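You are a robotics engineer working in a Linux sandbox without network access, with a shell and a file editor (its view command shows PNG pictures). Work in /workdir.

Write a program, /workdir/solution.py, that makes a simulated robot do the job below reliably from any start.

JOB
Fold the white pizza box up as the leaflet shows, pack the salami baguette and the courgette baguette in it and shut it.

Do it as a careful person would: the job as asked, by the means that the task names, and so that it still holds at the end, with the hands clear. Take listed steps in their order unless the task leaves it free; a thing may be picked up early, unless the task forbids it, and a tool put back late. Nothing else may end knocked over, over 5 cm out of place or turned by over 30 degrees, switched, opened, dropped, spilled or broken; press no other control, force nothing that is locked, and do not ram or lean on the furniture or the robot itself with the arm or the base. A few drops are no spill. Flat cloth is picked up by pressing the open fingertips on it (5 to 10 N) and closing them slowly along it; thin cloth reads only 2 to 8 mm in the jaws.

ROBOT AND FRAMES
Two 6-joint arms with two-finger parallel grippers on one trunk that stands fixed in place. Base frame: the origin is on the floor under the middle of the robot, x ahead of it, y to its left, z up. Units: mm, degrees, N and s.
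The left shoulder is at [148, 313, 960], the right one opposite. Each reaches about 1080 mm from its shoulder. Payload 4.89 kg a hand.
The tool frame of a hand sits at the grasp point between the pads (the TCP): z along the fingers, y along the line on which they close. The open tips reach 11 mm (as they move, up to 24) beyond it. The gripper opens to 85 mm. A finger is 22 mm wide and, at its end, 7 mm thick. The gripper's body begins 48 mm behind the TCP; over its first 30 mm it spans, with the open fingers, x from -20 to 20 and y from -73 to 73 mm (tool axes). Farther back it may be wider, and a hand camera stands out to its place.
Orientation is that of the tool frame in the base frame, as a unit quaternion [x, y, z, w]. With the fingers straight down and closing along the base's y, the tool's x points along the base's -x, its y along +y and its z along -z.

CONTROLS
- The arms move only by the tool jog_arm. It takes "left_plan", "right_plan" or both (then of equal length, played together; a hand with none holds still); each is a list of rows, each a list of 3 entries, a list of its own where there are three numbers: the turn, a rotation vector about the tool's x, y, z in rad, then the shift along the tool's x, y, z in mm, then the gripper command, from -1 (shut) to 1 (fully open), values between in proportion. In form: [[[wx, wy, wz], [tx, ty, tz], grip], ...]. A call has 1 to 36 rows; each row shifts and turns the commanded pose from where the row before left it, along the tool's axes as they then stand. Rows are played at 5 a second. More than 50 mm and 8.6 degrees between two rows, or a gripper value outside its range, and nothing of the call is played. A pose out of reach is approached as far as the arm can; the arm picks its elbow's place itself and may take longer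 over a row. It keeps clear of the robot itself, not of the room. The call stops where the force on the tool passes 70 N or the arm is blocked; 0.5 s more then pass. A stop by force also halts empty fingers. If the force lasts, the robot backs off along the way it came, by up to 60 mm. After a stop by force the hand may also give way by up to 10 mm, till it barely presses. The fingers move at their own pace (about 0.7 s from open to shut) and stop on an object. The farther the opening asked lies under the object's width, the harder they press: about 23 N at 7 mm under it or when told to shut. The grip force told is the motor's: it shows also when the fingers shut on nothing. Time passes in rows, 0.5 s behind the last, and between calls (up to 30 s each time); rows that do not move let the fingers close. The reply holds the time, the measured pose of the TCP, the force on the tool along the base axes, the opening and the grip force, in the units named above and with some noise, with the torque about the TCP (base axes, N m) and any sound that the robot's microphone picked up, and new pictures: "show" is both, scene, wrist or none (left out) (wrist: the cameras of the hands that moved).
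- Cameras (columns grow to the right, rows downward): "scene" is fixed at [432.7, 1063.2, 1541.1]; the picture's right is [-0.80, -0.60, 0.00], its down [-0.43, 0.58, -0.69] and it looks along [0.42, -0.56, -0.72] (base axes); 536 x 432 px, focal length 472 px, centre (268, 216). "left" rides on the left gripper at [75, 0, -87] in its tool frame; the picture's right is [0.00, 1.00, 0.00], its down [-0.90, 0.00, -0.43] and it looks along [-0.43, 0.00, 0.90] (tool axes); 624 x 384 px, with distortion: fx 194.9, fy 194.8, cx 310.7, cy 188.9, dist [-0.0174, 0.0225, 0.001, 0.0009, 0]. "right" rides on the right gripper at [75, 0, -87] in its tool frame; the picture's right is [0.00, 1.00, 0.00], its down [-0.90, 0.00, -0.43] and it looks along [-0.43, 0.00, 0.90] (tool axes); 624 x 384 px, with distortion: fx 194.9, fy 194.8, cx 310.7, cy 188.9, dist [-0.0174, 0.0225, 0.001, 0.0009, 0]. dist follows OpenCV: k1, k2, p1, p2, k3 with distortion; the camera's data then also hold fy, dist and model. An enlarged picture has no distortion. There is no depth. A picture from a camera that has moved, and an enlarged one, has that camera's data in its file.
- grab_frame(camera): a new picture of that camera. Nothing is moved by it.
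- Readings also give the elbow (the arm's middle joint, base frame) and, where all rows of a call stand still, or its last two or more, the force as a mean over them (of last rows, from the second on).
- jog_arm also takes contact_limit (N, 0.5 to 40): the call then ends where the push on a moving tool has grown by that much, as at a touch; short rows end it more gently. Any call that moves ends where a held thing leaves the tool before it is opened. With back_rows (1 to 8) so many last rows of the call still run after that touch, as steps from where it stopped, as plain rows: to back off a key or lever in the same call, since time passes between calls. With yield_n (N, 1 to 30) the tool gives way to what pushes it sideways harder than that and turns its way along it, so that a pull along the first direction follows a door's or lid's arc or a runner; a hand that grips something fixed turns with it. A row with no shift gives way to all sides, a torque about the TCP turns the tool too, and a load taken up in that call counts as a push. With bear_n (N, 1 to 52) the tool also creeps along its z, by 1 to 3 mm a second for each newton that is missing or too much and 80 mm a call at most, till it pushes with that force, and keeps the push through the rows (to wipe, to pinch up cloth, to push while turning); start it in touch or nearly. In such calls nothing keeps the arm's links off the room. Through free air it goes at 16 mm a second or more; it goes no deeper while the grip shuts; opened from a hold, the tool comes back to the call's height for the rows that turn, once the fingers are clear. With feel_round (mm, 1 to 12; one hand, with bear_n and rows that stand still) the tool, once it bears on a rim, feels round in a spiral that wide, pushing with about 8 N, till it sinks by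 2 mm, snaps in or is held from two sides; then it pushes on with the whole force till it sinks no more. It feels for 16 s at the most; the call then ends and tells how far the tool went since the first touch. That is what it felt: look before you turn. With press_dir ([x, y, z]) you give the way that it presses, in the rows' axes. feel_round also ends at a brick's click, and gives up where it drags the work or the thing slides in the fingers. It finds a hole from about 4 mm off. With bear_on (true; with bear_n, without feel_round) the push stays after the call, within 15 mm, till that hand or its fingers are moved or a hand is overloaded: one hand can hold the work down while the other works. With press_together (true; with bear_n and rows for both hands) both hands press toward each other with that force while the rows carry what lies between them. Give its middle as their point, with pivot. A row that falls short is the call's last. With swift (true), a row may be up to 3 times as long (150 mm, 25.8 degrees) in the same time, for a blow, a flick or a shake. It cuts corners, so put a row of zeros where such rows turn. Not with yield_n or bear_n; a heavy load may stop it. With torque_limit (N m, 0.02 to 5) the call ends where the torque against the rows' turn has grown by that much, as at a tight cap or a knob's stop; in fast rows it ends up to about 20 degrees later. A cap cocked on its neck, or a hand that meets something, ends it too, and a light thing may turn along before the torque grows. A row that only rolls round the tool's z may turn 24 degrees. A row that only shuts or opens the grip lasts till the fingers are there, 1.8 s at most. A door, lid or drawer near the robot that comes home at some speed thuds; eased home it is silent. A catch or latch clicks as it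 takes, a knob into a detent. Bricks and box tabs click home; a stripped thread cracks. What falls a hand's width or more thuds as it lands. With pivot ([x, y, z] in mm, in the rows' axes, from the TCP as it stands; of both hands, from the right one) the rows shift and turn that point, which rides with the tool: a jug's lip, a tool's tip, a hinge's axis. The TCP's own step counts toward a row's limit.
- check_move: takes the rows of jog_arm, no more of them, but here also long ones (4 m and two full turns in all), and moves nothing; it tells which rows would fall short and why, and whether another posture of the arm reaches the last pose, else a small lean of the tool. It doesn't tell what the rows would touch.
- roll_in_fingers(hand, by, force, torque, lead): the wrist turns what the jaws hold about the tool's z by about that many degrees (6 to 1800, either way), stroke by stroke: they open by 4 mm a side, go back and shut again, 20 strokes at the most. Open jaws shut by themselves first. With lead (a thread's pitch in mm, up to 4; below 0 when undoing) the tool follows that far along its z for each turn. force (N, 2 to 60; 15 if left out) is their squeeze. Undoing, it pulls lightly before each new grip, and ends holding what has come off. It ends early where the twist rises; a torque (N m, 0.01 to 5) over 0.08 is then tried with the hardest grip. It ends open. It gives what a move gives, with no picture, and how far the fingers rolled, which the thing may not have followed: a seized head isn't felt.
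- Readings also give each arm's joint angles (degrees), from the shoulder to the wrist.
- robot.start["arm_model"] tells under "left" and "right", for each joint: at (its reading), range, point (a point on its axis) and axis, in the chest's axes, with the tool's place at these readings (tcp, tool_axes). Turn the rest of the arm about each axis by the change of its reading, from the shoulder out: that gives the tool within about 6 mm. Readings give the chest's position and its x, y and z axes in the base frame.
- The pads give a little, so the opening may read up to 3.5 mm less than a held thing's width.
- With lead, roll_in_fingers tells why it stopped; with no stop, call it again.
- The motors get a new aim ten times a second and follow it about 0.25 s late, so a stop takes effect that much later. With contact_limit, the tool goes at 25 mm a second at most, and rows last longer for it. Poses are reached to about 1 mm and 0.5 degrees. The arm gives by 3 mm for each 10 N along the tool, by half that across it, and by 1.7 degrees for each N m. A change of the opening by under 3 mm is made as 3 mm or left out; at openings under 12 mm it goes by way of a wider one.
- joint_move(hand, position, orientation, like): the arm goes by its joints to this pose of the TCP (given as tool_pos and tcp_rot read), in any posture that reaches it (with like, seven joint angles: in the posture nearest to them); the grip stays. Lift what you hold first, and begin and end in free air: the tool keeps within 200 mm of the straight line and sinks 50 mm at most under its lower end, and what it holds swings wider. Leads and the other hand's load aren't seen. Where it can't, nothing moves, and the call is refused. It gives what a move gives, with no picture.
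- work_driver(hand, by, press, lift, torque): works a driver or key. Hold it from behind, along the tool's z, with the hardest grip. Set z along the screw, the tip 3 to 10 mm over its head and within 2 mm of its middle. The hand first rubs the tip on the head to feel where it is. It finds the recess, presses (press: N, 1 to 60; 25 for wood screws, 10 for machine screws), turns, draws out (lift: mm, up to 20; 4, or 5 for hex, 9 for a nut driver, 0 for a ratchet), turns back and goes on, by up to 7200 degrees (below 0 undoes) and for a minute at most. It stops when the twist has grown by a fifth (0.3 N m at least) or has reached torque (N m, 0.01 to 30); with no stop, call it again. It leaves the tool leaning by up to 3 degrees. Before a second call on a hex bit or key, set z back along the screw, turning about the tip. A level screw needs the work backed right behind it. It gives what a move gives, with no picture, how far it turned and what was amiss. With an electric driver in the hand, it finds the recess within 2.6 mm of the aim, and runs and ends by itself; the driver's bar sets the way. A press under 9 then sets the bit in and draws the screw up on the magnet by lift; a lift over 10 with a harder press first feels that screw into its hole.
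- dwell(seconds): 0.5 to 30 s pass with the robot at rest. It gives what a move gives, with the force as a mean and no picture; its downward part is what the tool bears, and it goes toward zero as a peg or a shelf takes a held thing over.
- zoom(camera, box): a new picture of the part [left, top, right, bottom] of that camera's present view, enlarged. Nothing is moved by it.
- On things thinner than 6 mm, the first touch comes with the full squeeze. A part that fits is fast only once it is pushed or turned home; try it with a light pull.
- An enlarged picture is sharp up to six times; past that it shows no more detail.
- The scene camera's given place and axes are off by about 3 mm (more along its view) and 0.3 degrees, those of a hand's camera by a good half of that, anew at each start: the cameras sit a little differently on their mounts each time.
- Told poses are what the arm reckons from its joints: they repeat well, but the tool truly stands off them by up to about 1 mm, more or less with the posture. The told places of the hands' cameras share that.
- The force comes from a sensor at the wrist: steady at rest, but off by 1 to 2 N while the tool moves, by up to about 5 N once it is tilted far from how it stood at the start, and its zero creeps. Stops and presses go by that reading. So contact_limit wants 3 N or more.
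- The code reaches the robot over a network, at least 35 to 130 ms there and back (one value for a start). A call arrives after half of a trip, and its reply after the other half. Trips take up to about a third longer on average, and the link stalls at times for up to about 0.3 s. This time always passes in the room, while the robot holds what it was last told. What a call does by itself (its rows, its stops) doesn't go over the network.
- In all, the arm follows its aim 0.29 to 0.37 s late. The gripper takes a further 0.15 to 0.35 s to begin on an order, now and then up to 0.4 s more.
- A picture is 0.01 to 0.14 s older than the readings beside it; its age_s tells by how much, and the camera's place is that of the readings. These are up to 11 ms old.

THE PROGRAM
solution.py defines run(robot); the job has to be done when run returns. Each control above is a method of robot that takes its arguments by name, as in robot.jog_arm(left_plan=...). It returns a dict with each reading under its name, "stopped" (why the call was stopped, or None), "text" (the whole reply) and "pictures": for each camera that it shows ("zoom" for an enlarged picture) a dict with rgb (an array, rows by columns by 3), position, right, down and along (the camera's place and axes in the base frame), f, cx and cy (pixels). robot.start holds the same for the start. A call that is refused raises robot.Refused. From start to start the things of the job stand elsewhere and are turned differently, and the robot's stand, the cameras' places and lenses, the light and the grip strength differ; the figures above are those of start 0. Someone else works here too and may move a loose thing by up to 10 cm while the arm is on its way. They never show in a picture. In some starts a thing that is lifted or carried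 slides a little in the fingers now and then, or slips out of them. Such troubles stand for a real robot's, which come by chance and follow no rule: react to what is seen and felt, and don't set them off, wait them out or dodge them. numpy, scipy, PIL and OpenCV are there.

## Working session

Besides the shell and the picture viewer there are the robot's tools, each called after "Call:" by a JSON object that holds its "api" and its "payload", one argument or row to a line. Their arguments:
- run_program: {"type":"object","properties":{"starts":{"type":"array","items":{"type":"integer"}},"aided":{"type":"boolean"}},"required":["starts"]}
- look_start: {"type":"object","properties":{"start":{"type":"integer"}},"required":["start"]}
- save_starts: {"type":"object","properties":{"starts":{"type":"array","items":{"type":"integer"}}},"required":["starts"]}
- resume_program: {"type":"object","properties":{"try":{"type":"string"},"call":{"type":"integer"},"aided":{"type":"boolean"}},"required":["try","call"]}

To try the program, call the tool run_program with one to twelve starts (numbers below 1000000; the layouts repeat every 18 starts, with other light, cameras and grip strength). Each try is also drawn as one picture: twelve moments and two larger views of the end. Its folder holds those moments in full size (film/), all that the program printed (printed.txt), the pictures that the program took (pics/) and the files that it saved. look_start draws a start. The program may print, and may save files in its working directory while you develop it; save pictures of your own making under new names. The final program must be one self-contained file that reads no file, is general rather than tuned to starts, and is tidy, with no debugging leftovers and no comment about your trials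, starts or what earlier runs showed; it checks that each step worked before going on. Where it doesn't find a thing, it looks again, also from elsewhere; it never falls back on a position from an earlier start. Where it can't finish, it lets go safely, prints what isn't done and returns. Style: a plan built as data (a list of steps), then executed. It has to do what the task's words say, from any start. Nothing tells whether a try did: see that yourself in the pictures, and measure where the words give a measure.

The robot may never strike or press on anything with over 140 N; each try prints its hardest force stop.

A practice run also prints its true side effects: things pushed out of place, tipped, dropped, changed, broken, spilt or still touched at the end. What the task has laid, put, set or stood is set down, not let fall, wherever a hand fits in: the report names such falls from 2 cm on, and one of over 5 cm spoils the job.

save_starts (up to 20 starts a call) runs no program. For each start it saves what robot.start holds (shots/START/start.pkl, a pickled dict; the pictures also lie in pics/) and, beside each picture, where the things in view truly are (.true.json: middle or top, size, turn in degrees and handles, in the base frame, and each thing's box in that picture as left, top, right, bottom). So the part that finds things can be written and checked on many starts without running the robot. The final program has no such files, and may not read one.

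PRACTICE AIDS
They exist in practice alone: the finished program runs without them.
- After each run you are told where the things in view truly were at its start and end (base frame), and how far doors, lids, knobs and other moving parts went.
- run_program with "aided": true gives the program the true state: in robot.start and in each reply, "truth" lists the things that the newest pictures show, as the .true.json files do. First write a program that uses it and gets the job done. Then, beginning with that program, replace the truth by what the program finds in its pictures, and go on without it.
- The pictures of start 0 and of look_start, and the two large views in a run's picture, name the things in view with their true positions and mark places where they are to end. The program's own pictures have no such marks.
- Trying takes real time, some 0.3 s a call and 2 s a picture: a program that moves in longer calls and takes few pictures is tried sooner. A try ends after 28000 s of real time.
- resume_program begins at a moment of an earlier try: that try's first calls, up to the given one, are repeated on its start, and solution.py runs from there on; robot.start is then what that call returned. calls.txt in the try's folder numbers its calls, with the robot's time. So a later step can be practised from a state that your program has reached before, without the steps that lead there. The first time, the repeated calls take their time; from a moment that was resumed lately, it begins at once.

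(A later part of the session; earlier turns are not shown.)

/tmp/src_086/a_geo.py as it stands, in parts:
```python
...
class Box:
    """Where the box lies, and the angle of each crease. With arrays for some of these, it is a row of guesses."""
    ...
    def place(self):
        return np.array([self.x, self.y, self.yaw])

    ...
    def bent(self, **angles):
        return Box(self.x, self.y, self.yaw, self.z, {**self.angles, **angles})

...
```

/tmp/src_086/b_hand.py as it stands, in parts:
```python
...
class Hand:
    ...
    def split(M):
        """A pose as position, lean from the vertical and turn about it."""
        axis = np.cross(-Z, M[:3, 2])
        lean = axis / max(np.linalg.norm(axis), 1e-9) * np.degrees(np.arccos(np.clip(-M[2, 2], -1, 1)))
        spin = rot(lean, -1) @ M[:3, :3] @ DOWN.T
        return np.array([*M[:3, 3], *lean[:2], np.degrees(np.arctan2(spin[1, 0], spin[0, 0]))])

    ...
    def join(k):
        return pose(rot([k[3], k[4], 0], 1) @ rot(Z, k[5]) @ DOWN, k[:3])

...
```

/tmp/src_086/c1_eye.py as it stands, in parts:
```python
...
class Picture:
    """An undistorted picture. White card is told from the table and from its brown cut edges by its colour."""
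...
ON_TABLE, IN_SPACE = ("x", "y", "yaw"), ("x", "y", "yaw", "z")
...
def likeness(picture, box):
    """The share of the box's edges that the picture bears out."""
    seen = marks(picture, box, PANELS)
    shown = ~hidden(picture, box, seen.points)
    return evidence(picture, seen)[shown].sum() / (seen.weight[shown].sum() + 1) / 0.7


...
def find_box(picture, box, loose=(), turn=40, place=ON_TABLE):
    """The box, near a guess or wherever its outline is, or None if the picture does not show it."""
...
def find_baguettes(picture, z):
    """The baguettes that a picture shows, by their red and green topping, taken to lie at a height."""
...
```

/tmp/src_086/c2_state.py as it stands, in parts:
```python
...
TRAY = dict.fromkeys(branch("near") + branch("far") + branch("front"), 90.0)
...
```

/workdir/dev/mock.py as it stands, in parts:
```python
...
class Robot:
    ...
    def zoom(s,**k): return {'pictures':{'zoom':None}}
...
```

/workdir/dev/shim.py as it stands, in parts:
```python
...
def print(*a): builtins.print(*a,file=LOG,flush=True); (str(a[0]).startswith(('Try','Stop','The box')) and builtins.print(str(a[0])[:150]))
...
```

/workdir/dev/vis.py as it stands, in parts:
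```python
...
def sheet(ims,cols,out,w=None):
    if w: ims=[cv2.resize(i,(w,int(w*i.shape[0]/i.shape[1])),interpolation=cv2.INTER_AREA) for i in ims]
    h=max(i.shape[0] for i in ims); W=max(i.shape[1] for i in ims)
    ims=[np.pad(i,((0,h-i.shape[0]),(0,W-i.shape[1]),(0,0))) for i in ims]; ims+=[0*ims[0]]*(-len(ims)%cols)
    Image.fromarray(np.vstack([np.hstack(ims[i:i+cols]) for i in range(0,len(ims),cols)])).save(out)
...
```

Call:
{"api": "run_program", "payload": {
  "starts": [104729,215386,333331,418207,527113,639924,741855,856042,902618,987651]
}}

```text
start 104729: the program ran to its end; ended at 1097 s after 459 calls; force stops 0; side effects: none; picture: runs/088_start104729/film.png
truly, at the start (base frame, mm): white pizza box middle [738.0, 521.0, 741.0], turned -17.0 degrees; salami baguette middle [792.0, 232.0, 763.0], turned 171.0 degrees; white pizza box inside top [738.0, 523.0, 743.0], turned -17.0 degrees; courgette baguette middle [770.0, 142.0, 763.0], turned 163.0 degrees; white pizza box left side middle [627.0, 555.0, 741.0], turned to 0.0 degrees (shut 90.0, open 0.0); white pizza box left front ear middle [592.0, 438.0, 741.0], turned to -0.0 degrees (shut 90.0, open 0.0); white pizza box left back ear middle [662.0, 670.0, 741.0], turned to 0.0 degrees (shut 90.0, open 0.0); white pizza box front wall middle [703.0, 406.0, 741.0], turned to -0.0 degrees (shut 90.0, open 0.0); white pizza box wall top middle [695.0, 380.0, 741.0], turned to -0.0 degrees (shut 90.0, open 0.0); white pizza box back wall middle [773.0, 637.0, 741.0], turned to -0.0 degrees (shut 90.0, open 0.0); white pizza box inner wall middle [687.0, 354.0, 741.0], turned to 0.0 degrees (shut 90.0, open 0.0); red plug middle [756.0, -58.0, 747.0],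 turned -81.0 degrees; white pizza box right side middle [849.0, 488.0, 741.0], turned to 0.0 degrees (shut 90.0, open 0.0); serving board middle [781.0, 188.0, 746.0], turned 166.0 degrees; white pizza box left lid wing middle [706.0, 781.0, 741.0], turned to 0.0 degrees (shut 90.0, open 0.0); white pizza box right front ear middle [813.0, 371.0, 741.0], turned to -0.0 degrees (shut 90.0, open 0.0)
truly, at the end (base frame, mm): white pizza box middle [708.0, 456.0, 741.0], turned 14.0 degrees; salami baguette middle [747.0, 461.0, 754.0], turned 104.0 degrees; white pizza box inside top [707.0, 458.0, 743.0], turned 14.0 degrees; courgette baguette middle [669.0, 442.0, 754.0], turned 104.0 degrees; white pizza box lid middle [706.0, 463.0, 786.0], turned to 94.5 degrees (shut 90.0, open 0.0); white pizza box wall top middle [730.0, 366.0, 789.0], turned to 93.2 degrees (shut 90.0, open 0.0); white pizza box right lid wing middle [789.0, 481.0, 767.0], turned to 95.8 degrees (shut 90.0, open 0.0); white pizza box right side middle [796.0, 478.0, 766.0], turned to 89.7 degrees (shut 90.0, open 0.0); white pizza box right front ear middle [791.0, 381.0, 766.0], turned to 89.6 degrees (shut 90.0, open 0.0); white pizza box inner wall middle [729.0, 369.0, 766.0], turned to 85.9 degrees (shut 90.0, open 0.0); white pizza box right back ear middle [748.0, 563.0, 766.0], turned to 89.4 degrees (shut 90.0, open 0.0); white pizza box lid flap middle [728.0, 374.0, 763.0], turned to 85.2 degrees (shut 90.0, open 0.0); white pizza box front wall middle [731.0, 362.0, 766.0], turned to 89.4 degrees (shut 90.0, open 0.0); white pizza box back wall middle [684.0, 551.0, 766.0], turned to 87.5 degrees (shut 90.0, open 0.0); white pizza box left lid wing middle [624.0, 440.0, 767.0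], turned to 96.6 degrees (shut 90.0, open 0.0); white pizza box left side middle [619.0, 434.0, 766.0], turned to 90.0 degrees (shut 90.0, open 0.0)
truly, parts that move: white pizza box left side turns from 90 (shut) to 0 (open) degrees: 0 at the start, 0 to 147.8 on the way, 90 at the end; white pizza box left front ear turns from 90 (shut) to 0 (open) degrees: -0 at the start, -27.8 to 151.8 on the way, 89.6 at the end; white pizza box left back ear turns from 90 (shut) to 0 (open) degrees: 0 at the start, -27.8 to 151.8 on the way, 90.3 at the end; white pizza box front wall turns from 90 (shut) to 0 (open) degrees: -0 at the start, -0.5 to 90.5 on the way, 89.4 at the end; white pizza box wall top turns from 90 (shut) to 0 (open) degrees: -0 at the start, -0 to 95 on the way, 93.2 at the end; white pizza box back wall turns from 90 (shut) to 0 (open) degrees: -0 at the start, -1.2 to 90.5 on the way, 87.5 at the end; white pizza box inner wall turns from 90 (shut) to 0 (open) degrees: 0 at the start, -0.6 to 131.8 on the way, 85.9 at the end; white pizza box right side turns from 90 (shut) to 0 (open) degrees: 0 at the start, 0 to 147.6 on the way, 89.7 at the end
The box is folded, packed and shut.

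start 215386: the program ran to its end; ended at 1093 s after 455 calls; force stops 0; side effects: none; picture: runs/088_start215386/film.png
truly, at the start (base frame, mm): white pizza box middle [784.0, 493.0, 741.0], turned -9.0 degrees; salami baguette middle [734.0, 135.0, 763.0], turned -18.0 degrees; white pizza box inside top [785.0, 495.0, 743.0], turned -9.0 degrees; courgette baguette middle [771.0, 220.0, 763.0], turned -26.0 degrees; white pizza box left side middle [670.0, 511.0, 741.0], turned to 0.0 degrees (shut 90.0, open 0.0); white pizza box left front ear middle [651.0, 390.0, 741.0], turned to -0.0 degrees (shut 90.0, open 0.0); white pizza box left back ear middle [689.0, 630.0, 741.0], turned to 0.0 degrees (shut 90.0, open 0.0); yellow plug middle [758.0, -198.0, 747.0], turned -81.0 degrees; white pizza box front wall middle [766.0, 374.0, 741.0], turned to -0.0 degrees (shut 90.0, open 0.0); white pizza box left lid wing middle [716.0, 746.0, 741.0], turned to 0.0 degrees (shut 90.0, open 0.0); white pizza box wall top middle [762.0, 347.0, 741.0], turned to -0.0 degrees (shut 90.0, open 0.0)
truly, at the end (base frame, mm): white pizza box middle [709.0, 454.0, 741.0], turned 14.0 degrees; salami baguette middle [748.0, 466.0, 754.0], turned -77.0 degrees; white pizza box inside top [709.0, 456.0, 743.0], turned 14.0 degrees; courgette baguette middle [669.0, 445.0, 754.0], turned -77.0 degrees; white pizza box lid middle [708.0, 461.0, 786.0], turned to 94.5 degrees (shut 90.0, open 0.0); white pizza box wall top middle [732.0, 363.0, 789.0], turned to 93.1 degrees (shut 90.0, open 0.0); white pizza box right lid wing middle [791.0, 479.0, 767.0], turned to 96.2 degrees (shut 90.0, open 0.0); white pizza box right side middle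 [798.0, 476.0, 766.0], turned to 89.7 degrees (shut 90.0, open 0.0); white pizza box right front ear middle [792.0, 378.0, 766.0], turned to 89.6 degrees (shut 90.0, open 0.0); white pizza box right back ear middle [750.0, 560.0, 766.0], turned to 89.4 degrees (shut 90.0, open 0.0); white pizza box inner wall middle [731.0, 367.0, 766.0], turned to 86.0 degrees (shut 90.0, open 0.0); white pizza box lid flap middle [730.0, 372.0, 763.0], turned to 85.2 degrees (shut 90.0, open 0.0); white pizza box front wall middle [732.0, 360.0, 766.0], turned to 89.4 degrees (shut 90.0, open 0.0); white pizza box back wall middle [686.0, 549.0, 766.0], turned to 87.5 degrees (shut 90.0, open 0.0); white pizza box left lid wing middle [626.0, 438.0, 767.0], turned to 96.9 degrees (shut 90.0, open 0.0); white pizza box left side middle [621.0, 432.0, 766.0], turned to 90.1 degrees (shut 90.0, open 0.0)
truly, parts that move: white pizza box left side turns from 90 (shut) to 0 (open) degrees: 0 at the start, 0 to 147.1 on the way, 90.1 at the end; white pizza box left front ear turns from 90 (shut) to 0 (open) degrees: -0 at the start, -26.7 to 150.9 on the way, 89.6 at the end; white pizza box left back ear turns from 90 (shut) to 0 (open) degrees: 0 at the start, -27.2 to 151.8 on the way, 90.2 at the end; white pizza box front wall turns from 90 (shut) to 0 (open) degrees: -0 at the start, -1.8 to 90.5 on the way, 89.4 at the end; white pizza box left lid wing turns from 90 (shut) to 0 (open) degrees: 0 at the start, 0 to 163.5 on the way, 96.9 at the end; white pizza box wall top turns from 90 (shut) to 0 (open) degrees: -0 at the start, -0 to 94.9 on the way, 93.1 at the end; white pizza box back wall turns from 90 (shut) to 0 (open) degrees: -0 at the start, -0.9 to 90.5 on the way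, 87.5 at the end; white pizza box right back ear turns from 90 (shut) to 0 (open) degrees: 0 at the start, -27.8 to 152 on the way, 89.4 at the end
The box is folded, packed and shut.

start 333331: the program ran to its end; ended at 1069 s after 462 calls; force stops 0; side effects: none; picture: runs/088_start333331/film.png
truly, at the start (base frame, mm): white pizza box middle [758.0, 537.0, 741.0], turned 14.0 degrees; salami baguette middle [823.0, 193.0, 763.0], turned 89.0 degrees; white pizza box inside top [757.0, 538.0, 743.0], turned 14.0 degrees; courgette baguette middle [732.0, 203.0, 763.0], turned 81.0 degrees; red plug middle [756.0, -8.0, 747.0], turned -81.0 degrees; white pizza box left side middle [646.0, 508.0, 741.0], turned to 0.0 degrees (shut 90.0, open 0.0); serving board middle [778.0, 198.0, 746.0], turned 84.0 degrees; white pizza box left back ear middle [616.0, 625.0, 741.0], turned to 0.0 degrees (shut 90.0, open 0.0); yellow plug middle [758.0, -148.0, 747.0], turned -81.0 degrees; white pizza box left front ear middle [676.0, 390.0, 741.0], turned to -0.0 degrees (shut 90.0, open 0.0); white pizza box left lid wing middle [596.0, 743.0, 741.0], turned to 0.0 degrees (shut 90.0, open 0.0)
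truly, at the end (base frame, mm): white pizza box middle [703.0, 453.0, 741.0], turned 15.0 degrees; salami baguette middle [742.0, 460.0, 754.0], turned 105.0 degrees; white pizza box inside top [703.0, 455.0, 743.0], turned 15.0 degrees; courgette baguette middle [666.0, 440.0, 754.0], turned 105.0 degrees; white pizza box lid middle [702.0, 460.0, 786.0], turned to 94.5 degrees (shut 90.0, open 0.0); white pizza box wall top middle [728.0, 363.0, 789.0], turned to 92.7 degrees (shut 90.0, open 0.0); white pizza box right lid wing middle [784.0, 479.0, 767.0], turned to 96.2 degrees (shut 90.0, open 0.0); white pizza box right side middle [792.0, 477.0, 766.0], turned to 89.7 degrees (shut 90.0, open 0.0); white pizza box right back ear middle [742.0, 560.0, 766.0], turned to 89.4 degrees (shut 90.0, open 0.0); white pizza box right front ear middle [788.0, 379.0, 766.0], turned to 89.6 degrees (shut 90.0, open 0.0); white pizza box inner wall middle [727.0, 366.0, 766.0], turned to 86.5 degrees (shut 90.0, open 0.0); white pizza box back wall middle [678.0, 547.0, 766.0], turned to 87.5 degrees (shut 90.0, open 0.0); white pizza box lid flap middle [725.0, 371.0, 763.0], turned to 85.2 degrees (shut 90.0, open 0.0); white pizza box front wall middle [729.0, 359.0, 766.0], turned to 89.4 degrees (shut 90.0, open 0.0); white pizza box left lid wing middle [621.0, 435.0, 767.0], turned to 98.0 degrees (shut 90.0, open 0.0); white pizza box left side middle [615.0, 429.0, 766.0], turned to 90.0 degrees (shut 90.0, open 0.0)
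truly, parts that move: white pizza box left side turns from 90 (shut) to 0 (open) degrees: 0 at the start, 0 to 147.1 on the way, 90 at the end; white pizza box left back ear turns from 90 (shut) to 0 (open) degrees: 0 at the start, -26.9 to 152.5 on the way, 90.7 at the end; white pizza box left front ear turns from 90 (shut) to 0 (open) degrees: -0 at the start, -26.4 to 151.6 on the way, 89.6 at the end; white pizza box left lid wing turns from 90 (shut) to 0 (open) degrees: 0 at the start, 0 to 165.4 on the way, 98 at the end; white pizza box right side turns from 90 (shut) to 0 (open) degrees: 0 at the start, 0 to 147.8 on the way, 89.7 at the end; white pizza box back wall turns from 90 (shut) to 0 (open) degrees: -0 at the start, -1.1 to 90.5 on the way, 87.5 at the end; white pizza box right back ear turns from 90 (shut) to 0 (open) degrees: 0 at the start, -27.8 to 152.2 on the way, 89.4 at the end; white pizza box front wall turns from 90 (shut) to 0 (open) degrees: -0 at the start, -1.7 to 90.5 on the way, 89.4 at the end
The box is folded, packed and shut.

start 418207: the program ran to its end; ended at 1168 s after 496 calls; force stops 0; side effects: none; picture: runs/088_start418207/film.png
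truly, at the start (base frame, mm): white pizza box middle [853.0, 483.0, 741.0], turned -3.0 degrees; salami baguette middle [819.0, 124.0, 763.0], turned 58.0 degrees; white pizza box inside top [853.0, 485.0, 743.0], turned -3.0 degrees; courgette baguette middle [746.0, 179.0, 763.0], turned 50.0 degrees; red plug middle [756.0, -58.0, 747.0], turned -81.0 degrees; white pizza box left side middle [738.0, 490.0, 741.0], turned to 0.0 degrees (shut 90.0, open 0.0); yellow plug middle [758.0, -198.0, 747.0], turned -81.0 degrees; white pizza box left back ear middle [744.0, 610.0, 741.0], turned to 0.0 degrees (shut 90.0, open 0.0); white pizza box left front ear middle [731.0, 368.0, 741.0], turned to -0.0 degrees (shut 90.0, open 0.0); serving board middle [783.0, 151.0, 746.0], turned 53.0 degrees
truly, at the end (base frame, mm): white pizza box middle [704.0, 455.0, 741.0], turned 14.0 degrees; white pizza box inside top [703.0, 456.0, 743.0], turned 14.0 degrees; courgette baguette middle [665.0, 442.0, 754.0], turned 102.0 degrees; white pizza box lid middle [702.0, 461.0, 786.0], turned to 94.5 degrees (shut 90.0, open 0.0); white pizza box wall top middle [726.0, 364.0, 789.0], turned to 93.0 degrees (shut 90.0, open 0.0); white pizza box right lid wing middle [785.0, 479.0, 767.0], turned to 96.0 degrees (shut 90.0, open 0.0); white pizza box right side middle [793.0, 476.0, 766.0], turned to 89.7 degrees (shut 90.0, open 0.0); white pizza box right front ear middle [786.0, 379.0, 766.0], turned to 89.6 degrees (shut 90.0, open 0.0); white pizza box inner wall middle [725.0, 367.0, 766.0], turned to 86.2 degrees (shut 90.0, open 0.0); white pizza box lid flap middle [724.0, 372.0, 763.0], turned to 85.2 degrees (shut 90.0, open 0.0); white pizza box back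 wall middle [680.0, 549.0, 766.0], turned to 87.5 degrees (shut 90.0, open 0.0); white pizza box front wall middle [727.0, 360.0, 766.0], turned to 89.4 degrees (shut 90.0, open 0.0); white pizza box left lid wing middle [620.0, 439.0, 767.0], turned to 96.0 degrees (shut 90.0, open 0.0); white pizza box left side middle [615.0, 433.0, 766.0], turned to 90.1 degrees (shut 90.0, open 0.0); white pizza box left front ear middle [665.0, 349.0, 765.0], turned to 89.6 degrees (shut 90.0, open 0.0); white pizza box left back ear middle [619.0, 530.0, 765.0], turned to 89.4 degrees (shut 90.0, open 0.0)
truly, parts that move: white pizza box left side turns from 90 (shut) to 0 (open) degrees: 0 at the start, 0 to 147.7 on the way, 90.1 at the end; white pizza box left back ear turns from 90 (shut) to 0 (open) degrees: 0 at the start, -27.8 to 152.4 on the way, 89.4 at the end; white pizza box left front ear turns from 90 (shut) to 0 (open) degrees: -0 at the start, -27.8 to 151.3 on the way, 89.6 at the end; white pizza box back wall turns from 90 (shut) to 0 (open) degrees: -0 at the start, -1.3 to 90.5 on the way, 87.5 at the end; white pizza box left lid wing turns from 90 (shut) to 0 (open) degrees: 0 at the start, 0 to 162.2 on the way, 96 at the end; white pizza box lid turns from 90 (shut) to 0 (open) degrees: 0 at the start, -2.9 to 94.5 on the way, 94.5 at the end; white pizza box right back ear turns from 90 (shut) to 0 (open) degrees: 0 at the start, -27.2 to 152.1 on the way, 89.4 at the end; white pizza box right side turns from 90 (shut) to 0 (open) degrees: 0 at the start, 0 to 147.2 on the way, 89.7 at the end
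Trying to fold the front wall up and roll it over: the right hand missed the rolled wall.
The box is folded, packed and shut.

start 527113: the program ran to its end; ended at 1125 s after 488 calls; force stops 0; side effects: none; picture: runs/088_start527113/film.png
truly, at the start (base frame, mm): white pizza box middle [748.0, 511.0, 741.0], turned -21.0 degrees; salami baguette middle [810.0, 183.0, 763.0], turned -133.0 degrees; white pizza box inside top [749.0, 512.0, 743.0], turned -21.0 degrees; courgette baguette middle [871.0, 114.0, 763.0], turned -141.0 degrees; white pizza box left front ear middle [597.0, 437.0, 741.0], turned to -0.0 degrees (shut 90.0, open 0.0); white pizza box left side middle [640.0, 551.0, 741.0], turned to 0.0 degrees (shut 90.0, open 0.0); white pizza box front wall middle [706.0, 398.0, 741.0], turned to -0.0 degrees (shut 90.0, open 0.0); white pizza box wall top middle [696.0, 372.0, 741.0], turned to -0.0 degrees (shut 90.0, open 0.0); white pizza box inner wall middle [686.0, 347.0, 741.0], turned to 0.0 degrees (shut 90.0, open 0.0); white pizza box left back ear middle [683.0, 664.0, 741.0], turned to 0.0 degrees (shut 90.0, open 0.0); white pizza box back wall middle [791.0, 624.0, 741.0], turned to -0.0 degrees (shut 90.0, open 0.0); white pizza box right front ear middle [813.0, 355.0, 741.0], turned to -0.0 degrees (shut 90.0, open 0.0); white pizza box right side middle [856.0, 470.0, 741.0], turned to 0.0 degrees (shut 90.0, open 0.0)
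truly, at the end (base frame, mm): white pizza box middle [707.0, 447.0, 741.0], turned 17.0 degrees; salami baguette middle [745.0, 462.0, 754.0], turned -73.0 degrees; white pizza box inside top [707.0, 448.0, 743.0], turned 17.0 degrees; courgette baguette middle [668.0, 439.0, 754.0], turned -73.0 degrees; white pizza box lid middle [705.0, 454.0, 786.0], turned to 94.5 degrees (shut 90.0, open 0.0); white pizza box wall top middle [734.0, 357.0, 789.0], turned to 92.6 degrees (shut 90.0, open 0.0); white pizza box right lid wing middle [787.0, 475.0, 767.0], turned to 96.3 degrees (shut 90.0, open 0.0); white pizza box right side middle [795.0, 473.0, 766.0], turned to 89.6 degrees (shut 90.0, open 0.0); white pizza box right back ear middle [742.0, 555.0, 766.0], turned to 89.4 degrees (shut 90.0, open 0.0); white pizza box right front ear middle [794.0, 375.0, 766.0], turned to 89.6 degrees (shut 90.0, open 0.0); white pizza box back wall middle [679.0, 540.0, 766.0], turned to 87.5 degrees (shut 90.0, open 0.0); white pizza box inner wall middle [733.0, 361.0, 766.0], turned to 86.6 degrees (shut 90.0, open 0.0); white pizza box lid flap middle [732.0, 365.0, 763.0], turned to 85.2 degrees (shut 90.0, open 0.0); white pizza box front wall middle [735.0, 354.0, 766.0], turned to 89.4 degrees (shut 90.0, open 0.0); white pizza box left lid wing middle [625.0, 427.0, 767.0], turned to 96.6 degrees (shut 90.0, open 0.0); white pizza box left side middle [619.0, 421.0, 766.0], turned to 89.6 degrees (shut 90.0, open 0.0)
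truly, parts that move: white pizza box left front ear turns from 90 (shut) to 0 (open) degrees: -0 at the start, -27.5 to 151.4 on the way, 89.6 at the end; white pizza box left side turns from 90 (shut) to 0 (open) degrees: 0 at the start, 0 to 147.4 on the way, 89.6 at the end; white pizza box front wall turns from 90 (shut) to 0 (open) degrees: -0 at the start, -1.5 to 90.5 on the way, 89.4 at the end; white pizza box wall top turns from 90 (shut) to 0 (open) degrees: -0 at the start, -0.3 to 94.3 on the way, 92.6 at the end; white pizza box inner wall turns from 90 (shut) to 0 (open) degrees: 0 at the start, -0.8 to 129.7 on the way, 86.6 at the end; white pizza box left back ear turns from 90 (shut) to 0 (open) degrees: 0 at the start, -27.9 to 152.1 on the way, 90.4 at the end; white pizza box back wall turns from 90 (shut) to 0 (open) degrees: -0 at the start, -1.2 to 90.1 on the way, 87.5 at the end; white pizza box right front ear turns from 90 (shut) to 0 (open) degrees: -0 at the start, -26.9 to 151.8 on the way, 89.6 at the end
The box is folded, packed and shut.

start 639924: the program ran to its end; ended at 1079 s after 451 calls; force stops 0; side effects: none; picture: runs/088_start639924/film.png
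truly, at the start (base frame, mm): white pizza box middle [780.0, 561.0, 741.0], turned 12.0 degrees; salami baguette middle [808.0, 129.0, 763.0], turned 37.0 degrees; white pizza box inside top [780.0, 562.0, 743.0], turned 12.0 degrees; courgette baguette middle [760.0, 207.0, 763.0], turned 29.0 degrees; white pizza box left side middle [667.0, 536.0, 741.0], turned to 0.0 degrees (shut 90.0, open 0.0); white pizza box left back ear middle [642.0, 654.0, 741.0], turned to 0.0 degrees (shut 90.0, open 0.0); red plug middle [756.0, -58.0, 747.0], turned -81.0 degrees; white pizza box left front ear middle [693.0, 417.0, 741.0], turned to -0.0 degrees (shut 90.0, open 0.0); white pizza box left lid wing middle [627.0, 773.0, 741.0], turned to 0.0 degrees (shut 90.0, open 0.0); yellow plug middle [758.0, -198.0, 747.0], turned -81.0 degrees; serving board middle [784.0, 167.0, 746.0], turned 32.0 degrees
truly, at the end (base frame, mm): white pizza box middle [706.0, 454.0, 741.0], turned 14.0 degrees; white pizza box inside top [706.0, 456.0, 743.0], turned 14.0 degrees; white pizza box lid middle [704.0, 461.0, 787.0], turned to 94.3 degrees (shut 90.0, open 0.0); white pizza box wall top middle [728.0, 364.0, 789.0], turned to 91.3 degrees (shut 90.0, open 0.0); white pizza box right lid wing middle [787.0, 479.0, 768.0], turned to 96.6 degrees (shut 90.0, open 0.0); white pizza box right side middle [795.0, 476.0, 766.0], turned to 89.7 degrees (shut 90.0, open 0.0); white pizza box right back ear middle [747.0, 561.0, 766.0], turned to 89.4 degrees (shut 90.0, open 0.0); white pizza box inner wall middle [727.0, 367.0, 766.0], turned to 87.8 degrees (shut 90.0, open 0.0); white pizza box lid flap middle [726.0, 372.0, 764.0], turned to 85.4 degrees (shut 90.0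, open 0.0); white pizza box back wall middle [683.0, 549.0, 766.0], turned to 87.5 degrees (shut 90.0, open 0.0); white pizza box front wall middle [729.0, 360.0, 766.0], turned to 89.4 degrees (shut 90.0, open 0.0); white pizza box left lid wing middle [622.0, 439.0, 768.0], turned to 96.7 degrees (shut 90.0, open 0.0); white pizza box left side middle [617.0, 433.0, 766.0], turned to 90.1 degrees (shut 90.0, open 0.0); white pizza box left back ear middle [621.0, 530.0, 765.0], turned to 89.4 degrees (shut 90.0, open 0.0); white pizza box left front ear middle [667.0, 349.0, 765.0], turned to 89.6 degrees (shut 90.0, open 0.0); red plug middle [756.0, -58.0, 747.0], turned -81.0 degrees
truly, parts that move: white pizza box left side turns from 90 (shut) to 0 (open) degrees: 0 at the start, 0 to 147.7 on the way, 90.1 at the end; white pizza box left back ear turns from 90 (shut) to 0 (open) degrees: 0 at the start, -27.8 to 151.9 on the way, 89.4 at the end; white pizza box left front ear turns from 90 (shut) to 0 (open) degrees: -0 at the start, -27.8 to 151.2 on the way, 89.6 at the end; white pizza box left lid wing turns from 90 (shut) to 0 (open) degrees: 0 at the start, 0 to 163 on the way, 96.7 at the end; white pizza box right side turns from 90 (shut) to 0 (open) degrees: 0 at the start, 0 to 147.8 on the way, 89.7 at the end; white pizza box front wall turns from 90 (shut) to 0 (open) degrees: -0 at the start, -1.7 to 90.6 on the way, 89.4 at the end; white pizza box back wall turns from 90 (shut) to 0 (open) degrees: -0 at the start, -1.6 to 90.5 on the way, 87.5 at the end; white pizza box wall top turns from 90 (shut) to 0 (open) degrees: -0 at the start, -0.3 to 94.7 on the way, 91.3 at the end
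The box is folded, packed and shut.

start 741855: the program ran to its end; ended at 1095 s after 462 calls; force stops 0; side effects: none; picture: runs/088_start741855/film.png
truly, at the start (base frame, mm): white pizza box middle [796.0, 499.0, 741.0], turned 18.0 degrees; salami baguette middle [748.0, 189.0, 763.0], turned 172.0 degrees; white pizza box inside top [795.0, 501.0, 743.0], turned 18.0 degrees; courgette baguette middle [728.0, 99.0, 763.0], turned 164.0 degrees; white pizza box left back ear middle [648.0, 577.0, 741.0], turned to 0.0 degrees (shut 90.0, open 0.0); white pizza box left lid wing middle [620.0, 693.0, 741.0], turned to 0.0 degrees (shut 90.0, open 0.0); white pizza box left side middle [686.0, 462.0, 741.0], turned to 0.0 degrees (shut 90.0, open 0.0); white pizza box back wall middle [757.0, 614.0, 741.0], turned to -0.0 degrees (shut 90.0, open 0.0); white pizza box lid middle [721.0, 723.0, 741.0], turned to 0.0 degrees (shut 90.0, open 0.0); white pizza box left front ear middle [725.0, 346.0, 741.0], turned to -0.0 degrees (shut 90.0, open 0.0)
truly, at the end (base frame, mm): white pizza box middle [710.0, 456.0, 741.0], turned 15.0 degrees; salami baguette middle [750.0, 462.0, 754.0], turned 105.0 degrees; white pizza box inside top [710.0, 457.0, 743.0], turned 15.0 degrees; courgette baguette middle [673.0, 443.0, 754.0], turned 104.0 degrees; white pizza box lid middle [709.0, 463.0, 786.0], turned to 94.5 degrees (shut 90.0, open 0.0); white pizza box wall top middle [734.0, 365.0, 789.0], turned to 93.2 degrees (shut 90.0, open 0.0); white pizza box right lid wing middle [791.0, 481.0, 767.0], turned to 96.2 degrees (shut 90.0, open 0.0); white pizza box right side middle [799.0, 479.0, 766.0], turned to 89.6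 degrees (shut 90.0, open 0.0); white pizza box right back ear middle [749.0, 563.0, 766.0], turned to 89.4 degrees (shut 90.0, open 0.0); white pizza box right front ear middle [794.0, 381.0, 766.0], turned to 89.6 degrees (shut 90.0, open 0.0); white pizza box inner wall middle [733.0, 369.0, 766.0], turned to 85.9 degrees (shut 90.0, open 0.0); white pizza box lid flap middle [732.0, 373.0, 763.0], turned to 85.2 degrees (shut 90.0, open 0.0); white pizza box back wall middle [686.0, 550.0, 766.0], turned to 87.5 degrees (shut 90.0, open 0.0); white pizza box front wall middle [735.0, 362.0, 766.0], turned to 89.4 degrees (shut 90.0, open 0.0); white pizza box left lid wing middle [627.0, 439.0, 767.0], turned to 96.7 degrees (shut 90.0, open 0.0); white pizza box left side middle [622.0, 433.0, 766.0], turned to 90.0 degrees (shut 90.0, open 0.0)
truly, parts that move: white pizza box left back ear turns from 90 (shut) to 0 (open) degrees: 0 at the start, -26.2 to 151.8 on the way, 90.2 at the end; white pizza box left lid wing turns from 90 (shut) to 0 (open) degrees: 0 at the start, 0 to 163.3 on the way, 96.7 at the end; white pizza box left side turns from 90 (shut) to 0 (open) degrees: 0 at the start, 0 to 146.8 on the way, 90 at the end; white pizza box back wall turns from 90 (shut) to 0 (open) degrees: -0 at the start, -1 to 90.5 on the way, 87.5 at the end; white pizza box lid turns from 90 (shut) to 0 (open) degrees: 0 at the start, -2.9 to 94.5 on the way, 94.5 at the end; white pizza box left front ear turns from 90 (shut) to 0 (open) degrees: -0 at the start, -25.7 to 151.3 on the way, 89.6 at the end; white pizza box right back ear turns from 90 (shut) to 0 (open) degrees: 0 at the start, -27.8 to 152.2 on the way, 89.4 at the end; white pizza box right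 side turns from 90 (shut) to 0 (open) degrees: 0 at the start, 0 to 147.8 on the way, 89.6 at the end
The box is folded, packed and shut.

start 856042: the program ran to its end; ended at 1138 s after 499 calls; force stops 0; side effects: none; picture: runs/088_start856042/film.png
truly, at the start (base frame, mm): white pizza box middle [784.0, 493.0, 741.0], turned -9.0 degrees; salami baguette middle [734.0, 135.0, 763.0], turned -18.0 degrees; white pizza box inside top [785.0, 495.0, 743.0], turned -9.0 degrees; courgette baguette middle [771.0, 220.0, 763.0], turned -26.0 degrees; white pizza box left side middle [670.0, 511.0, 741.0], turned to 0.0 degrees (shut 90.0, open 0.0); white pizza box left front ear middle [651.0, 390.0, 741.0], turned to -0.0 degrees (shut 90.0, open 0.0); white pizza box left back ear middle [689.0, 630.0, 741.0], turned to 0.0 degrees (shut 90.0, open 0.0); serving board middle [752.0, 177.0, 746.0], turned -23.0 degrees; red plug middle [756.0, -58.0, 747.0], turned -81.0 degrees
truly, at the end (base frame, mm): white pizza box middle [707.0, 453.0, 741.0], turned 16.0 degrees; salami baguette middle [745.0, 466.0, 754.0], turned -74.0 degrees; white pizza box inside top [706.0, 455.0, 743.0], turned 16.0 degrees; white pizza box lid middle [705.0, 460.0, 786.0], turned to 94.5 degrees (shut 90.0, open 0.0); white pizza box wall top middle [733.0, 364.0, 789.0], turned to 92.5 degrees (shut 90.0, open 0.0); white pizza box right lid wing middle [787.0, 482.0, 767.0], turned to 96.4 degrees (shut 90.0, open 0.0); white pizza box right side middle [795.0, 479.0, 766.0], turned to 89.6 degrees (shut 90.0, open 0.0); white pizza box right back ear middle [742.0, 561.0, 766.0], turned to 89.4 degrees (shut 90.0, open 0.0); white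 pizza box right front ear middle [793.0, 381.0, 766.0], turned to 89.6 degrees (shut 90.0, open 0.0); white pizza box inner wall middle [732.0, 367.0, 766.0], turned to 86.6 degrees (shut 90.0, open 0.0); white pizza box lid flap middle [730.0, 372.0, 763.0], turned to 85.2 degrees (shut 90.0, open 0.0); white pizza box front wall middle [734.0, 360.0, 766.0], turned to 89.4 degrees (shut 90.0, open 0.0); white pizza box back wall middle [679.0, 547.0, 766.0], turned to 87.5 degrees (shut 90.0, open 0.0); white pizza box left lid wing middle [624.0, 434.0, 767.0], turned to 96.2 degrees (shut 90.0, open 0.0); white pizza box left side middle [619.0, 428.0, 766.0], turned to 89.8 degrees (shut 90.0, open 0.0); white pizza box left front ear middle [673.0, 346.0, 766.0], turned to 89.6 degrees (shut 90.0, open 0.0)
truly, parts that move: white pizza box left side turns from 90 (shut) to 0 (open) degrees: 0 at the start, 0 to 147.3 on the way, 89.8 at the end; white pizza box left front ear turns from 90 (shut) to 0 (open) degrees: -0 at the start, -27.2 to 152.2 on the way, 89.6 at the end; white pizza box left back ear turns from 90 (shut) to 0 (open) degrees: 0 at the start, -27.7 to 152.2 on the way, 90.4 at the end; white pizza box back wall turns from 90 (shut) to 0 (open) degrees: -0 at the start, -1.1 to 90.5 on the way, 87.5 at the end; white pizza box right back ear turns from 90 (shut) to 0 (open) degrees: 0 at the start, -27.9 to 152.4 on the way, 89.4 at the end; white pizza box right side turns from 90 (shut) to 0 (open) degrees: 0 at the start, 0 to 147.3 on the way, 89.6 at the end; white pizza box lid turns from 90 (shut) to 0 (open) degrees: 0 at the start, -2.9 to 94.5 on the way, 94.5 at the end; white pizza box front wall turns from 90 (shut) to 0 (open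) degrees: -0 at the start, -0.3 to 90.6 on the way, 89.4 at the end
Trying to pack the courgette baguette: it is not in the fingers.
The box is folded, packed and shut.

start 902618: the program ran to its end; ended at 1044 s after 448 calls; force stops 0; side effects: none; picture: runs/088_start902618/film.png
truly, at the start (base frame, mm): white pizza box middle [741.0, 462.0, 741.0], turned -20.0 degrees; salami baguette middle [900.0, 203.0, 763.0], turned 154.0 degrees; white pizza box inside top [741.0, 464.0, 743.0], turned -20.0 degrees; courgette baguette middle [853.0, 123.0, 763.0], turned 146.0 degrees; white pizza box left front ear middle [591.0, 386.0, 741.0], turned to -0.0 degrees (shut 90.0, open 0.0); white pizza box left side middle [632.0, 502.0, 741.0], turned to 0.0 degrees (shut 90.0, open 0.0); white pizza box left back ear middle [673.0, 614.0, 741.0], turned to 0.0 degrees (shut 90.0, open 0.0); white pizza box front wall middle [700.0, 349.0, 741.0], turned to -0.0 degrees (shut 90.0, open 0.0); white pizza box wall top middle [691.0, 323.0, 741.0], turned to -0.0 degrees (shut 90.0, open 0.0); white pizza box inner wall middle [681.0, 298.0, 741.0], turned to 0.0 degrees (shut 90.0, open 0.0); white pizza box back wall middle [782.0, 576.0, 741.0], turned to -0.0 degrees (shut 90.0, open 0.0)
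truly, at the end (base frame, mm): white pizza box middle [705.0, 453.0, 741.0], turned 14.0 degrees; salami baguette middle [744.0, 461.0, 754.0], turned 105.0 degrees; white pizza box inside top [704.0, 455.0, 743.0], turned 14.0 degrees; courgette baguette middle [665.0, 440.0, 754.0], turned 103.0 degrees; white pizza box lid middle [703.0, 460.0, 786.0], turned to 94.5 degrees (shut 90.0, open 0.0); white pizza box wall top middle [726.0, 362.0, 789.0], turned to 91.8 degrees (shut 90.0, open 0.0); white pizza box right lid wing middle [786.0, 477.0, 767.0], turned to 95.1 degrees (shut 90.0, open 0.0); white pizza box right side middle [794.0, 474.0, 766.0], turned to 89.7 degrees (shut 90.0, open 0.0); white pizza box right back ear middle [745.0, 559.0, 766.0], turned to 89.4 degrees (shut 90.0, open 0.0); white pizza box right front ear middle [787.0, 377.0, 766.0], turned to 89.6 degrees (shut 90.0, open 0.0); white pizza box inner wall middle [726.0, 366.0, 766.0], turned to 87.4 degrees (shut 90.0, open 0.0); white pizza box lid flap middle [725.0, 370.0, 763.0], turned to 85.2 degrees (shut 90.0, open 0.0); white pizza box back wall middle [682.0, 548.0, 766.0], turned to 87.5 degrees (shut 90.0, open 0.0); white pizza box front wall middle [727.0, 359.0, 766.0], turned to 89.4 degrees (shut 90.0, open 0.0); white pizza box left lid wing middle [621.0, 437.0, 767.0], turned to 95.9 degrees (shut 90.0, open 0.0); white pizza box left side middle [616.0, 432.0, 766.0], turned to 90.0 degrees (shut 90.0, open 0.0)
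truly, parts that move: white pizza box left front ear turns from 90 (shut) to 0 (open) degrees: -0 at the start, -27.8 to 151.3 on the way, 89.6 at the end; white pizza box left side turns from 90 (shut) to 0 (open) degrees: 0 at the start, 0 to 147.6 on the way, 90 at the end; white pizza box left back ear turns from 90 (shut) to 0 (open) degrees: 0 at the start, -27.8 to 152.2 on the way, 90.5 at the end; white pizza box front wall turns from 90 (shut) to 0 (open) degrees: -0 at the start, -1.7 to 90.5 on the way, 89.4 at the end; white pizza box wall top turns from 90 (shut) to 0 (open) degrees: -0 at the start, -0.4 to 94.6 on the way, 91.8 at the end; white pizza box inner wall turns from 90 (shut) to 0 (open) degrees: 0 at the start, 0 to 127.8 on the way, 87.4 at the end; white pizza box back wall turns from 90 (shut) to 0 (open) degrees: -0 at the start, -1.2 to 90.5 on the way, 87.5 at the end; white pizza box right back ear turns from 90 (shut) to 0 (open) degrees: 0 at the start, -27.8 to 152.2 on the way, 89.4 at the end
The box is folded, packed and shut.

start 987651: the program ran to its end; ended at 1075 s after 464 calls; force stops 0; side effects: none; picture: runs/088_start987651/film.png
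truly, at the start (base frame, mm): white pizza box middle [799.0, 465.0, 741.0], turned -9.0 degrees; salami baguette middle [809.0, 173.0, 763.0], turned 95.0 degrees; white pizza box inside top [799.0, 466.0, 743.0], turned -9.0 degrees; courgette baguette middle [717.0, 172.0, 763.0], turned 87.0 degrees; white pizza box left side middle [685.0, 483.0, 741.0], turned to 0.0 degrees (shut 90.0, open 0.0); white pizza box left front ear middle [666.0, 362.0, 741.0], turned to -0.0 degrees (shut 90.0, open 0.0); white pizza box left back ear middle [704.0, 602.0, 741.0], turned to 0.0 degrees (shut 90.0, open 0.0)
truly, at the end (base frame, mm): white pizza box middle [708.0, 455.0, 741.0], turned 14.0 degrees; salami baguette middle [781.0, 184.0, 763.0], turned 95.0 degrees; white pizza box inside top [707.0, 457.0, 743.0], turned 14.0 degrees; courgette baguette middle [716.0, 172.0, 763.0], turned 88.0 degrees; white pizza box right back ear middle [748.0, 561.0, 766.0], turned to 90.3 degrees (shut 90.0, open 0.0); white pizza box left back ear middle [623.0, 530.0, 765.0], turned to 90.1 degrees (shut 90.0, open 0.0); white pizza box back wall middle [679.0, 572.0, 742.0], turned to 1.0 degrees (shut 90.0, open 0.0); white pizza box right side middle [797.0, 477.0, 766.0], turned to 89.7 degrees (shut 90.0, open 0.0); white pizza box right lid wing middle [733.0, 708.0, 761.0], turned to 96.7 degrees (shut 90.0, open 0.0); white pizza box lid middle [651.0, 684.0, 742.0], turned to -1.2 degrees (shut 90.0, open 0.0); white pizza box left lid wing middle [568.0, 667.0, 761.0], turned to 97.2 degrees (shut 90.0, open 0.0); white pizza box left side middle [619.0, 433.0, 766.0], turned to 89.9 degrees (shut 90.0, open 0.0); white pizza box wall top middle [730.0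, 364.0, 789.0], turned to 92.5 degrees (shut 90.0, open 0.0); white pizza box right front ear middle [791.0, 379.0, 766.0], turned to 89.6 degrees (shut 90.0, open 0.0); white pizza box inner wall middle [729.0, 368.0, 766.0], turned to 86.7 degrees (shut 90.0, open 0.0); white pizza box lid flap middle [628.0, 780.0, 760.0], turned to 68.1 degrees (shut 90.0, open 0.0)
truly, parts that move: white pizza box left side turns from 90 (shut) to 0 (open) degrees: 0 at the start, 0 to 147.8 on the way, 89.9 at the end; white pizza box left front ear turns from 90 (shut) to 0 (open) degrees: -0 at the start, -27.8 to 151.9 on the way, 89.6 at the end; white pizza box left back ear turns from 90 (shut) to 0 (open) degrees: 0 at the start, -27.8 to 151.6 on the way, 90.1 at the end; white pizza box back wall turns from 90 (shut) to 0 (open) degrees: -0 at the start, -1.1 to 86.3 on the way, 1 at the end; white pizza box lid turns from 90 (shut) to 0 (open) degrees: 0 at the start, -2.9 to 10 on the way, -1.2 at the end; white pizza box right back ear turns from 90 (shut) to 0 (open) degrees: 0 at the start, -27.8 to 152.1 on the way, 90.3 at the end; white pizza box left lid wing turns from 90 (shut) to 0 (open) degrees: 0 at the start, 0 to 162.6 on the way, 97.2 at the end; white pizza box right side turns from 90 (shut) to 0 (open) degrees: 0 at the start, 0 to 147.8 on the way, 89.7 at the end
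Trying to fold the flap: the left hand holds no card: the fingers stand at 0.0 mm.
Trying to pack the salami baguette: a finger came down on top of something.
Trying to pack the salami baguette: a finger came down on top of something.
Trying to pack the salami baguette: a finger came down on top of something.
Trying to pack the salami baguette: a finger came down on top of something.
Trying to pack the salami baguette: a finger came down on top of something.
Stopped: could not pack the salami baguette. Not done: pack the salami baguette; pack the courgette baguette; shut the lid and tuck its flap in; press the lid home.
```

```bash
cd /workdir; cat > dev/sheet.py <<'E'
import glob,cv2,numpy as np,sys
# sheet.py RUNDIR FROM TO : contact sheet of the zoom pictures -> /tmp/sheet.png
p=sorted(glob.glob('/workdir/runs/%s/pics/*zoom*.png'%sys.argv[1]))[int(sys.argv[2]):int(sys.argv[3]) or None]
ims=[]
for q in p:
    im=cv2.resize(cv2.imread(q),(330,230),interpolation=cv2.INTER_AREA); cv2.putText(im,q.split('/')[-1][:3],(4,16),0,.6,(255,0,0),2); ims.append(im)
ims+=[0*ims[0]]*(-len(ims)%4)
cv2.imwrite(sys.argv[4] if len(sys.argv)>4 else '/tmp/sheet.png',np.vstack([np.hstack(ims[i:i+4]) for i in range(0,len(ims),4)]))
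E
ls runs/088_start987651/pics | grep zoom.png | tr '\n' ' ' | sed 's/_zoom.png//g'; echo; grep zoom runs/088_start987651/calls.txt | awk '{printf "%s:%d ",$1,$2}'; python3 dev/sheet.py 088_start987651 20 36
```

```text
005 009 013 016 020 031 035 038 042 056 075 090 116 142 160 177 194 213 275 288 309 326 343 360 377 392 409 424 441 444 448 452 460 463 467 474 477 481 489 492 496 503 506 510 518 
4:6 7:11 10:16 13:20 16:25 24:43 27:48 30:52 33:62 43:87 57:135 69:159 90:219 113:280 128:323 143:366 158:409 176:448 234:555 246:584 265:627 281:665 297:702 313:736 330:769 344:813 360:847 374:889 390:922 393:928 397:935 401:939 408:956 411:963 415:970 422:987 425:993 429:999 436:1016 439:1023 443:1029 450:1045 453:1052 457:1058 464:1075 
```

View /tmp/sheet.png

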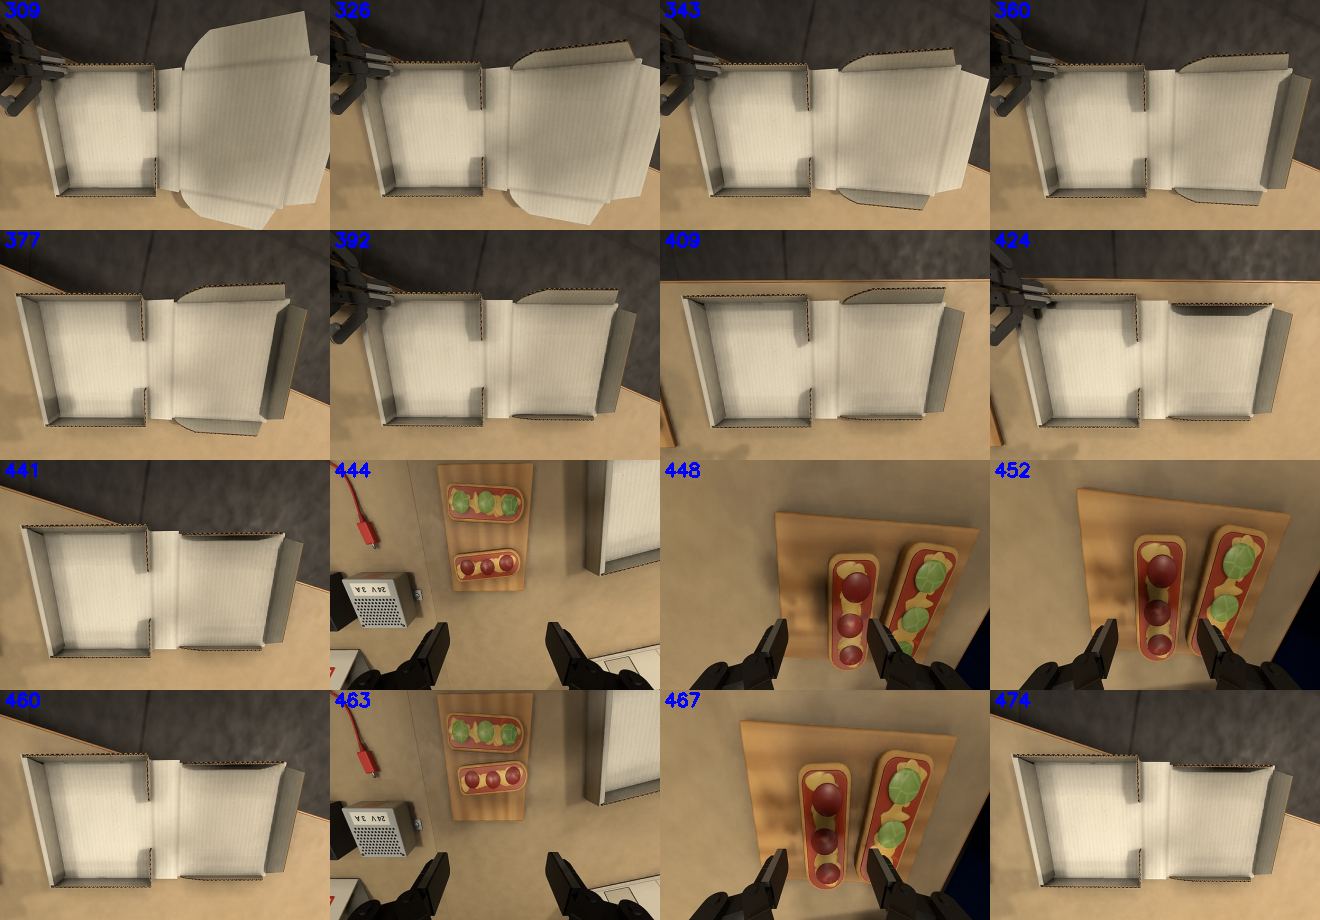

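```bash
cd /workdir && cat runs/088_start987651/pics/452_zoom.json; echo; cat > dev/offline.py <<'E'
import sys,json,glob,numpy as np
from PIL import Image
exec(''.join(open('/workdir/src/%s.py'%n).read() for n in 'a_geo b_hand c1_eye c2_state d_job'.split()))
def zooms(run): return sorted(glob.glob('/workdir/runs/%s/pics/*zoom.png'%run))
def load(f,mount=np.zeros(3)):
    j=json.load(open(f[:-3]+'json')); j['rgb']=np.array(Image.open(f).convert('RGB')); j['position']=np.array(j['position']); return Picture(j,mount)
def mount_of(run,place):
    z=zooms(run); calls=[int(l.split()[0]) for l in open('/workdir/runs/%s/calls.txt'%run) if 'zoom' in l]
    k=[i for i in range(1,len(calls)) if calls[i]-calls[i-1]>6][0]
    views=[load(f) for f in z[k:k+3]]; box=Box(*place,740)
    fits=[find_box(p,box,place=IN_SPACE) for p in views]
    true=np.array([*(fits[0].place+fits[2].place)[:2]/2,740]); return views[1].camera@(true-fits[1].base[:3,3])
E
cat > /tmp/o.py <<'E'
exec(open('/workdir/dev/offline.py').read())
run='088_start987651'; m=mount_of(run,(799,465,-9)); print('mount',m.round(2).tolist())
P='/workdir/runs/%s/pics/%%03d_zoom.png'%run
for n in (444,448,452,463,467,477,481,506,510):
    print(n,{k[:3]:np.round(v[:3],1).tolist() for k,v in sorted(find_baguettes(load(P%n,m),752).items())})
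loose=["back","flap","near wing","far wing"]
b=Box(682,460,18,740).bent(**TRAY)
for n,ch in ((309,dict(back=32)),(326,{'near wing':76}),(343,{'far wing':76}),(360,{'flap':70.8}),(377,{}),(392,{'far wing':98})):
    p=load(P%n,m); b=find_box(p,b.bent(**ch),loose); print(n,b.place.round(1),{k:round(float(b[k]),1) for k in loose},round(likeness(p,b),2))
E
python3 /tmp/o.py
```

```text
{"position": [791.6, 112.3, 897.4], "right": [-0.995, -0.1006, 0.0008], "down": [-0.0906, 0.9001, 0.426], "along": [-0.0437, 0.4238, -0.9047], "f": 265.2, "cx": 310.8, "cy": 230.5, "age_s": 0.111}
mount [-2.97, 0.44, -2.46]
444 {'cou': [717.1, 174.4, 88.0], 'sal': [808.3, 174.4, 94.0]}
448 {'cou': [719.0, 160.3, 88.0], 'sal': [782.6, 187.9, 96.0]}
452 {'cou': [719.3, 159.8, 88.0], 'sal': [783.4, 187.3, 94.0]}
463 {'cou': [716.8, 173.4, 88.0], 'sal': [780.5, 185.8, 94.0]}
467 {'cou': [719.2, 161.0, 88.0], 'sal': [782.6, 187.1, 94.0]}
477 {'cou': [715.6, 174.4, 90.0], 'sal': [780.5, 185.4, 94.0]}
481 {'cou': [717.8, 158.5, 88.0], 'sal': [783.0, 186.5, 94.0]}
506 {'cou': [715.7, 173.6, 90.0], 'sal': [780.7, 186.0, 94.0]}
510 {'cou': [718.1, 160.7, 88.0], 'sal': [783.0, 186.8, 94.0]}
309 [683.9 461.3  18.6] {'back': 30.6, 'flap': -3.4, 'near wing': 21.0, 'far wing': 0.4} 0.58
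326 [683.9 461.3  18.6] {'back': 24.6, 'flap': -1.6, 'near wing': 73.2, 'far wing': 0.9} 0.61
343 [683.5 461.3  18.6] {'back': 15.1, 'flap': 1.7, 'near wing': 73.2, 'far wing': 71.9} 0.63
360 [683.4 461.3  18.6] {'back': 9.1, 'flap': -18.4, 'near wing': 73.0, 'far wing': 71.6} 0.63
377 [683.5 461.4  18.7] {'back': 9.1, 'flap': 67.9, 'near wing': 73.2, 'far wing': 71.5} 0.67
392 [684.  461.9  18.7] {'back': -0.7, 'flap': 64.8, 'near wing': 72.8, 'far wing': 95.8} 0.61
```

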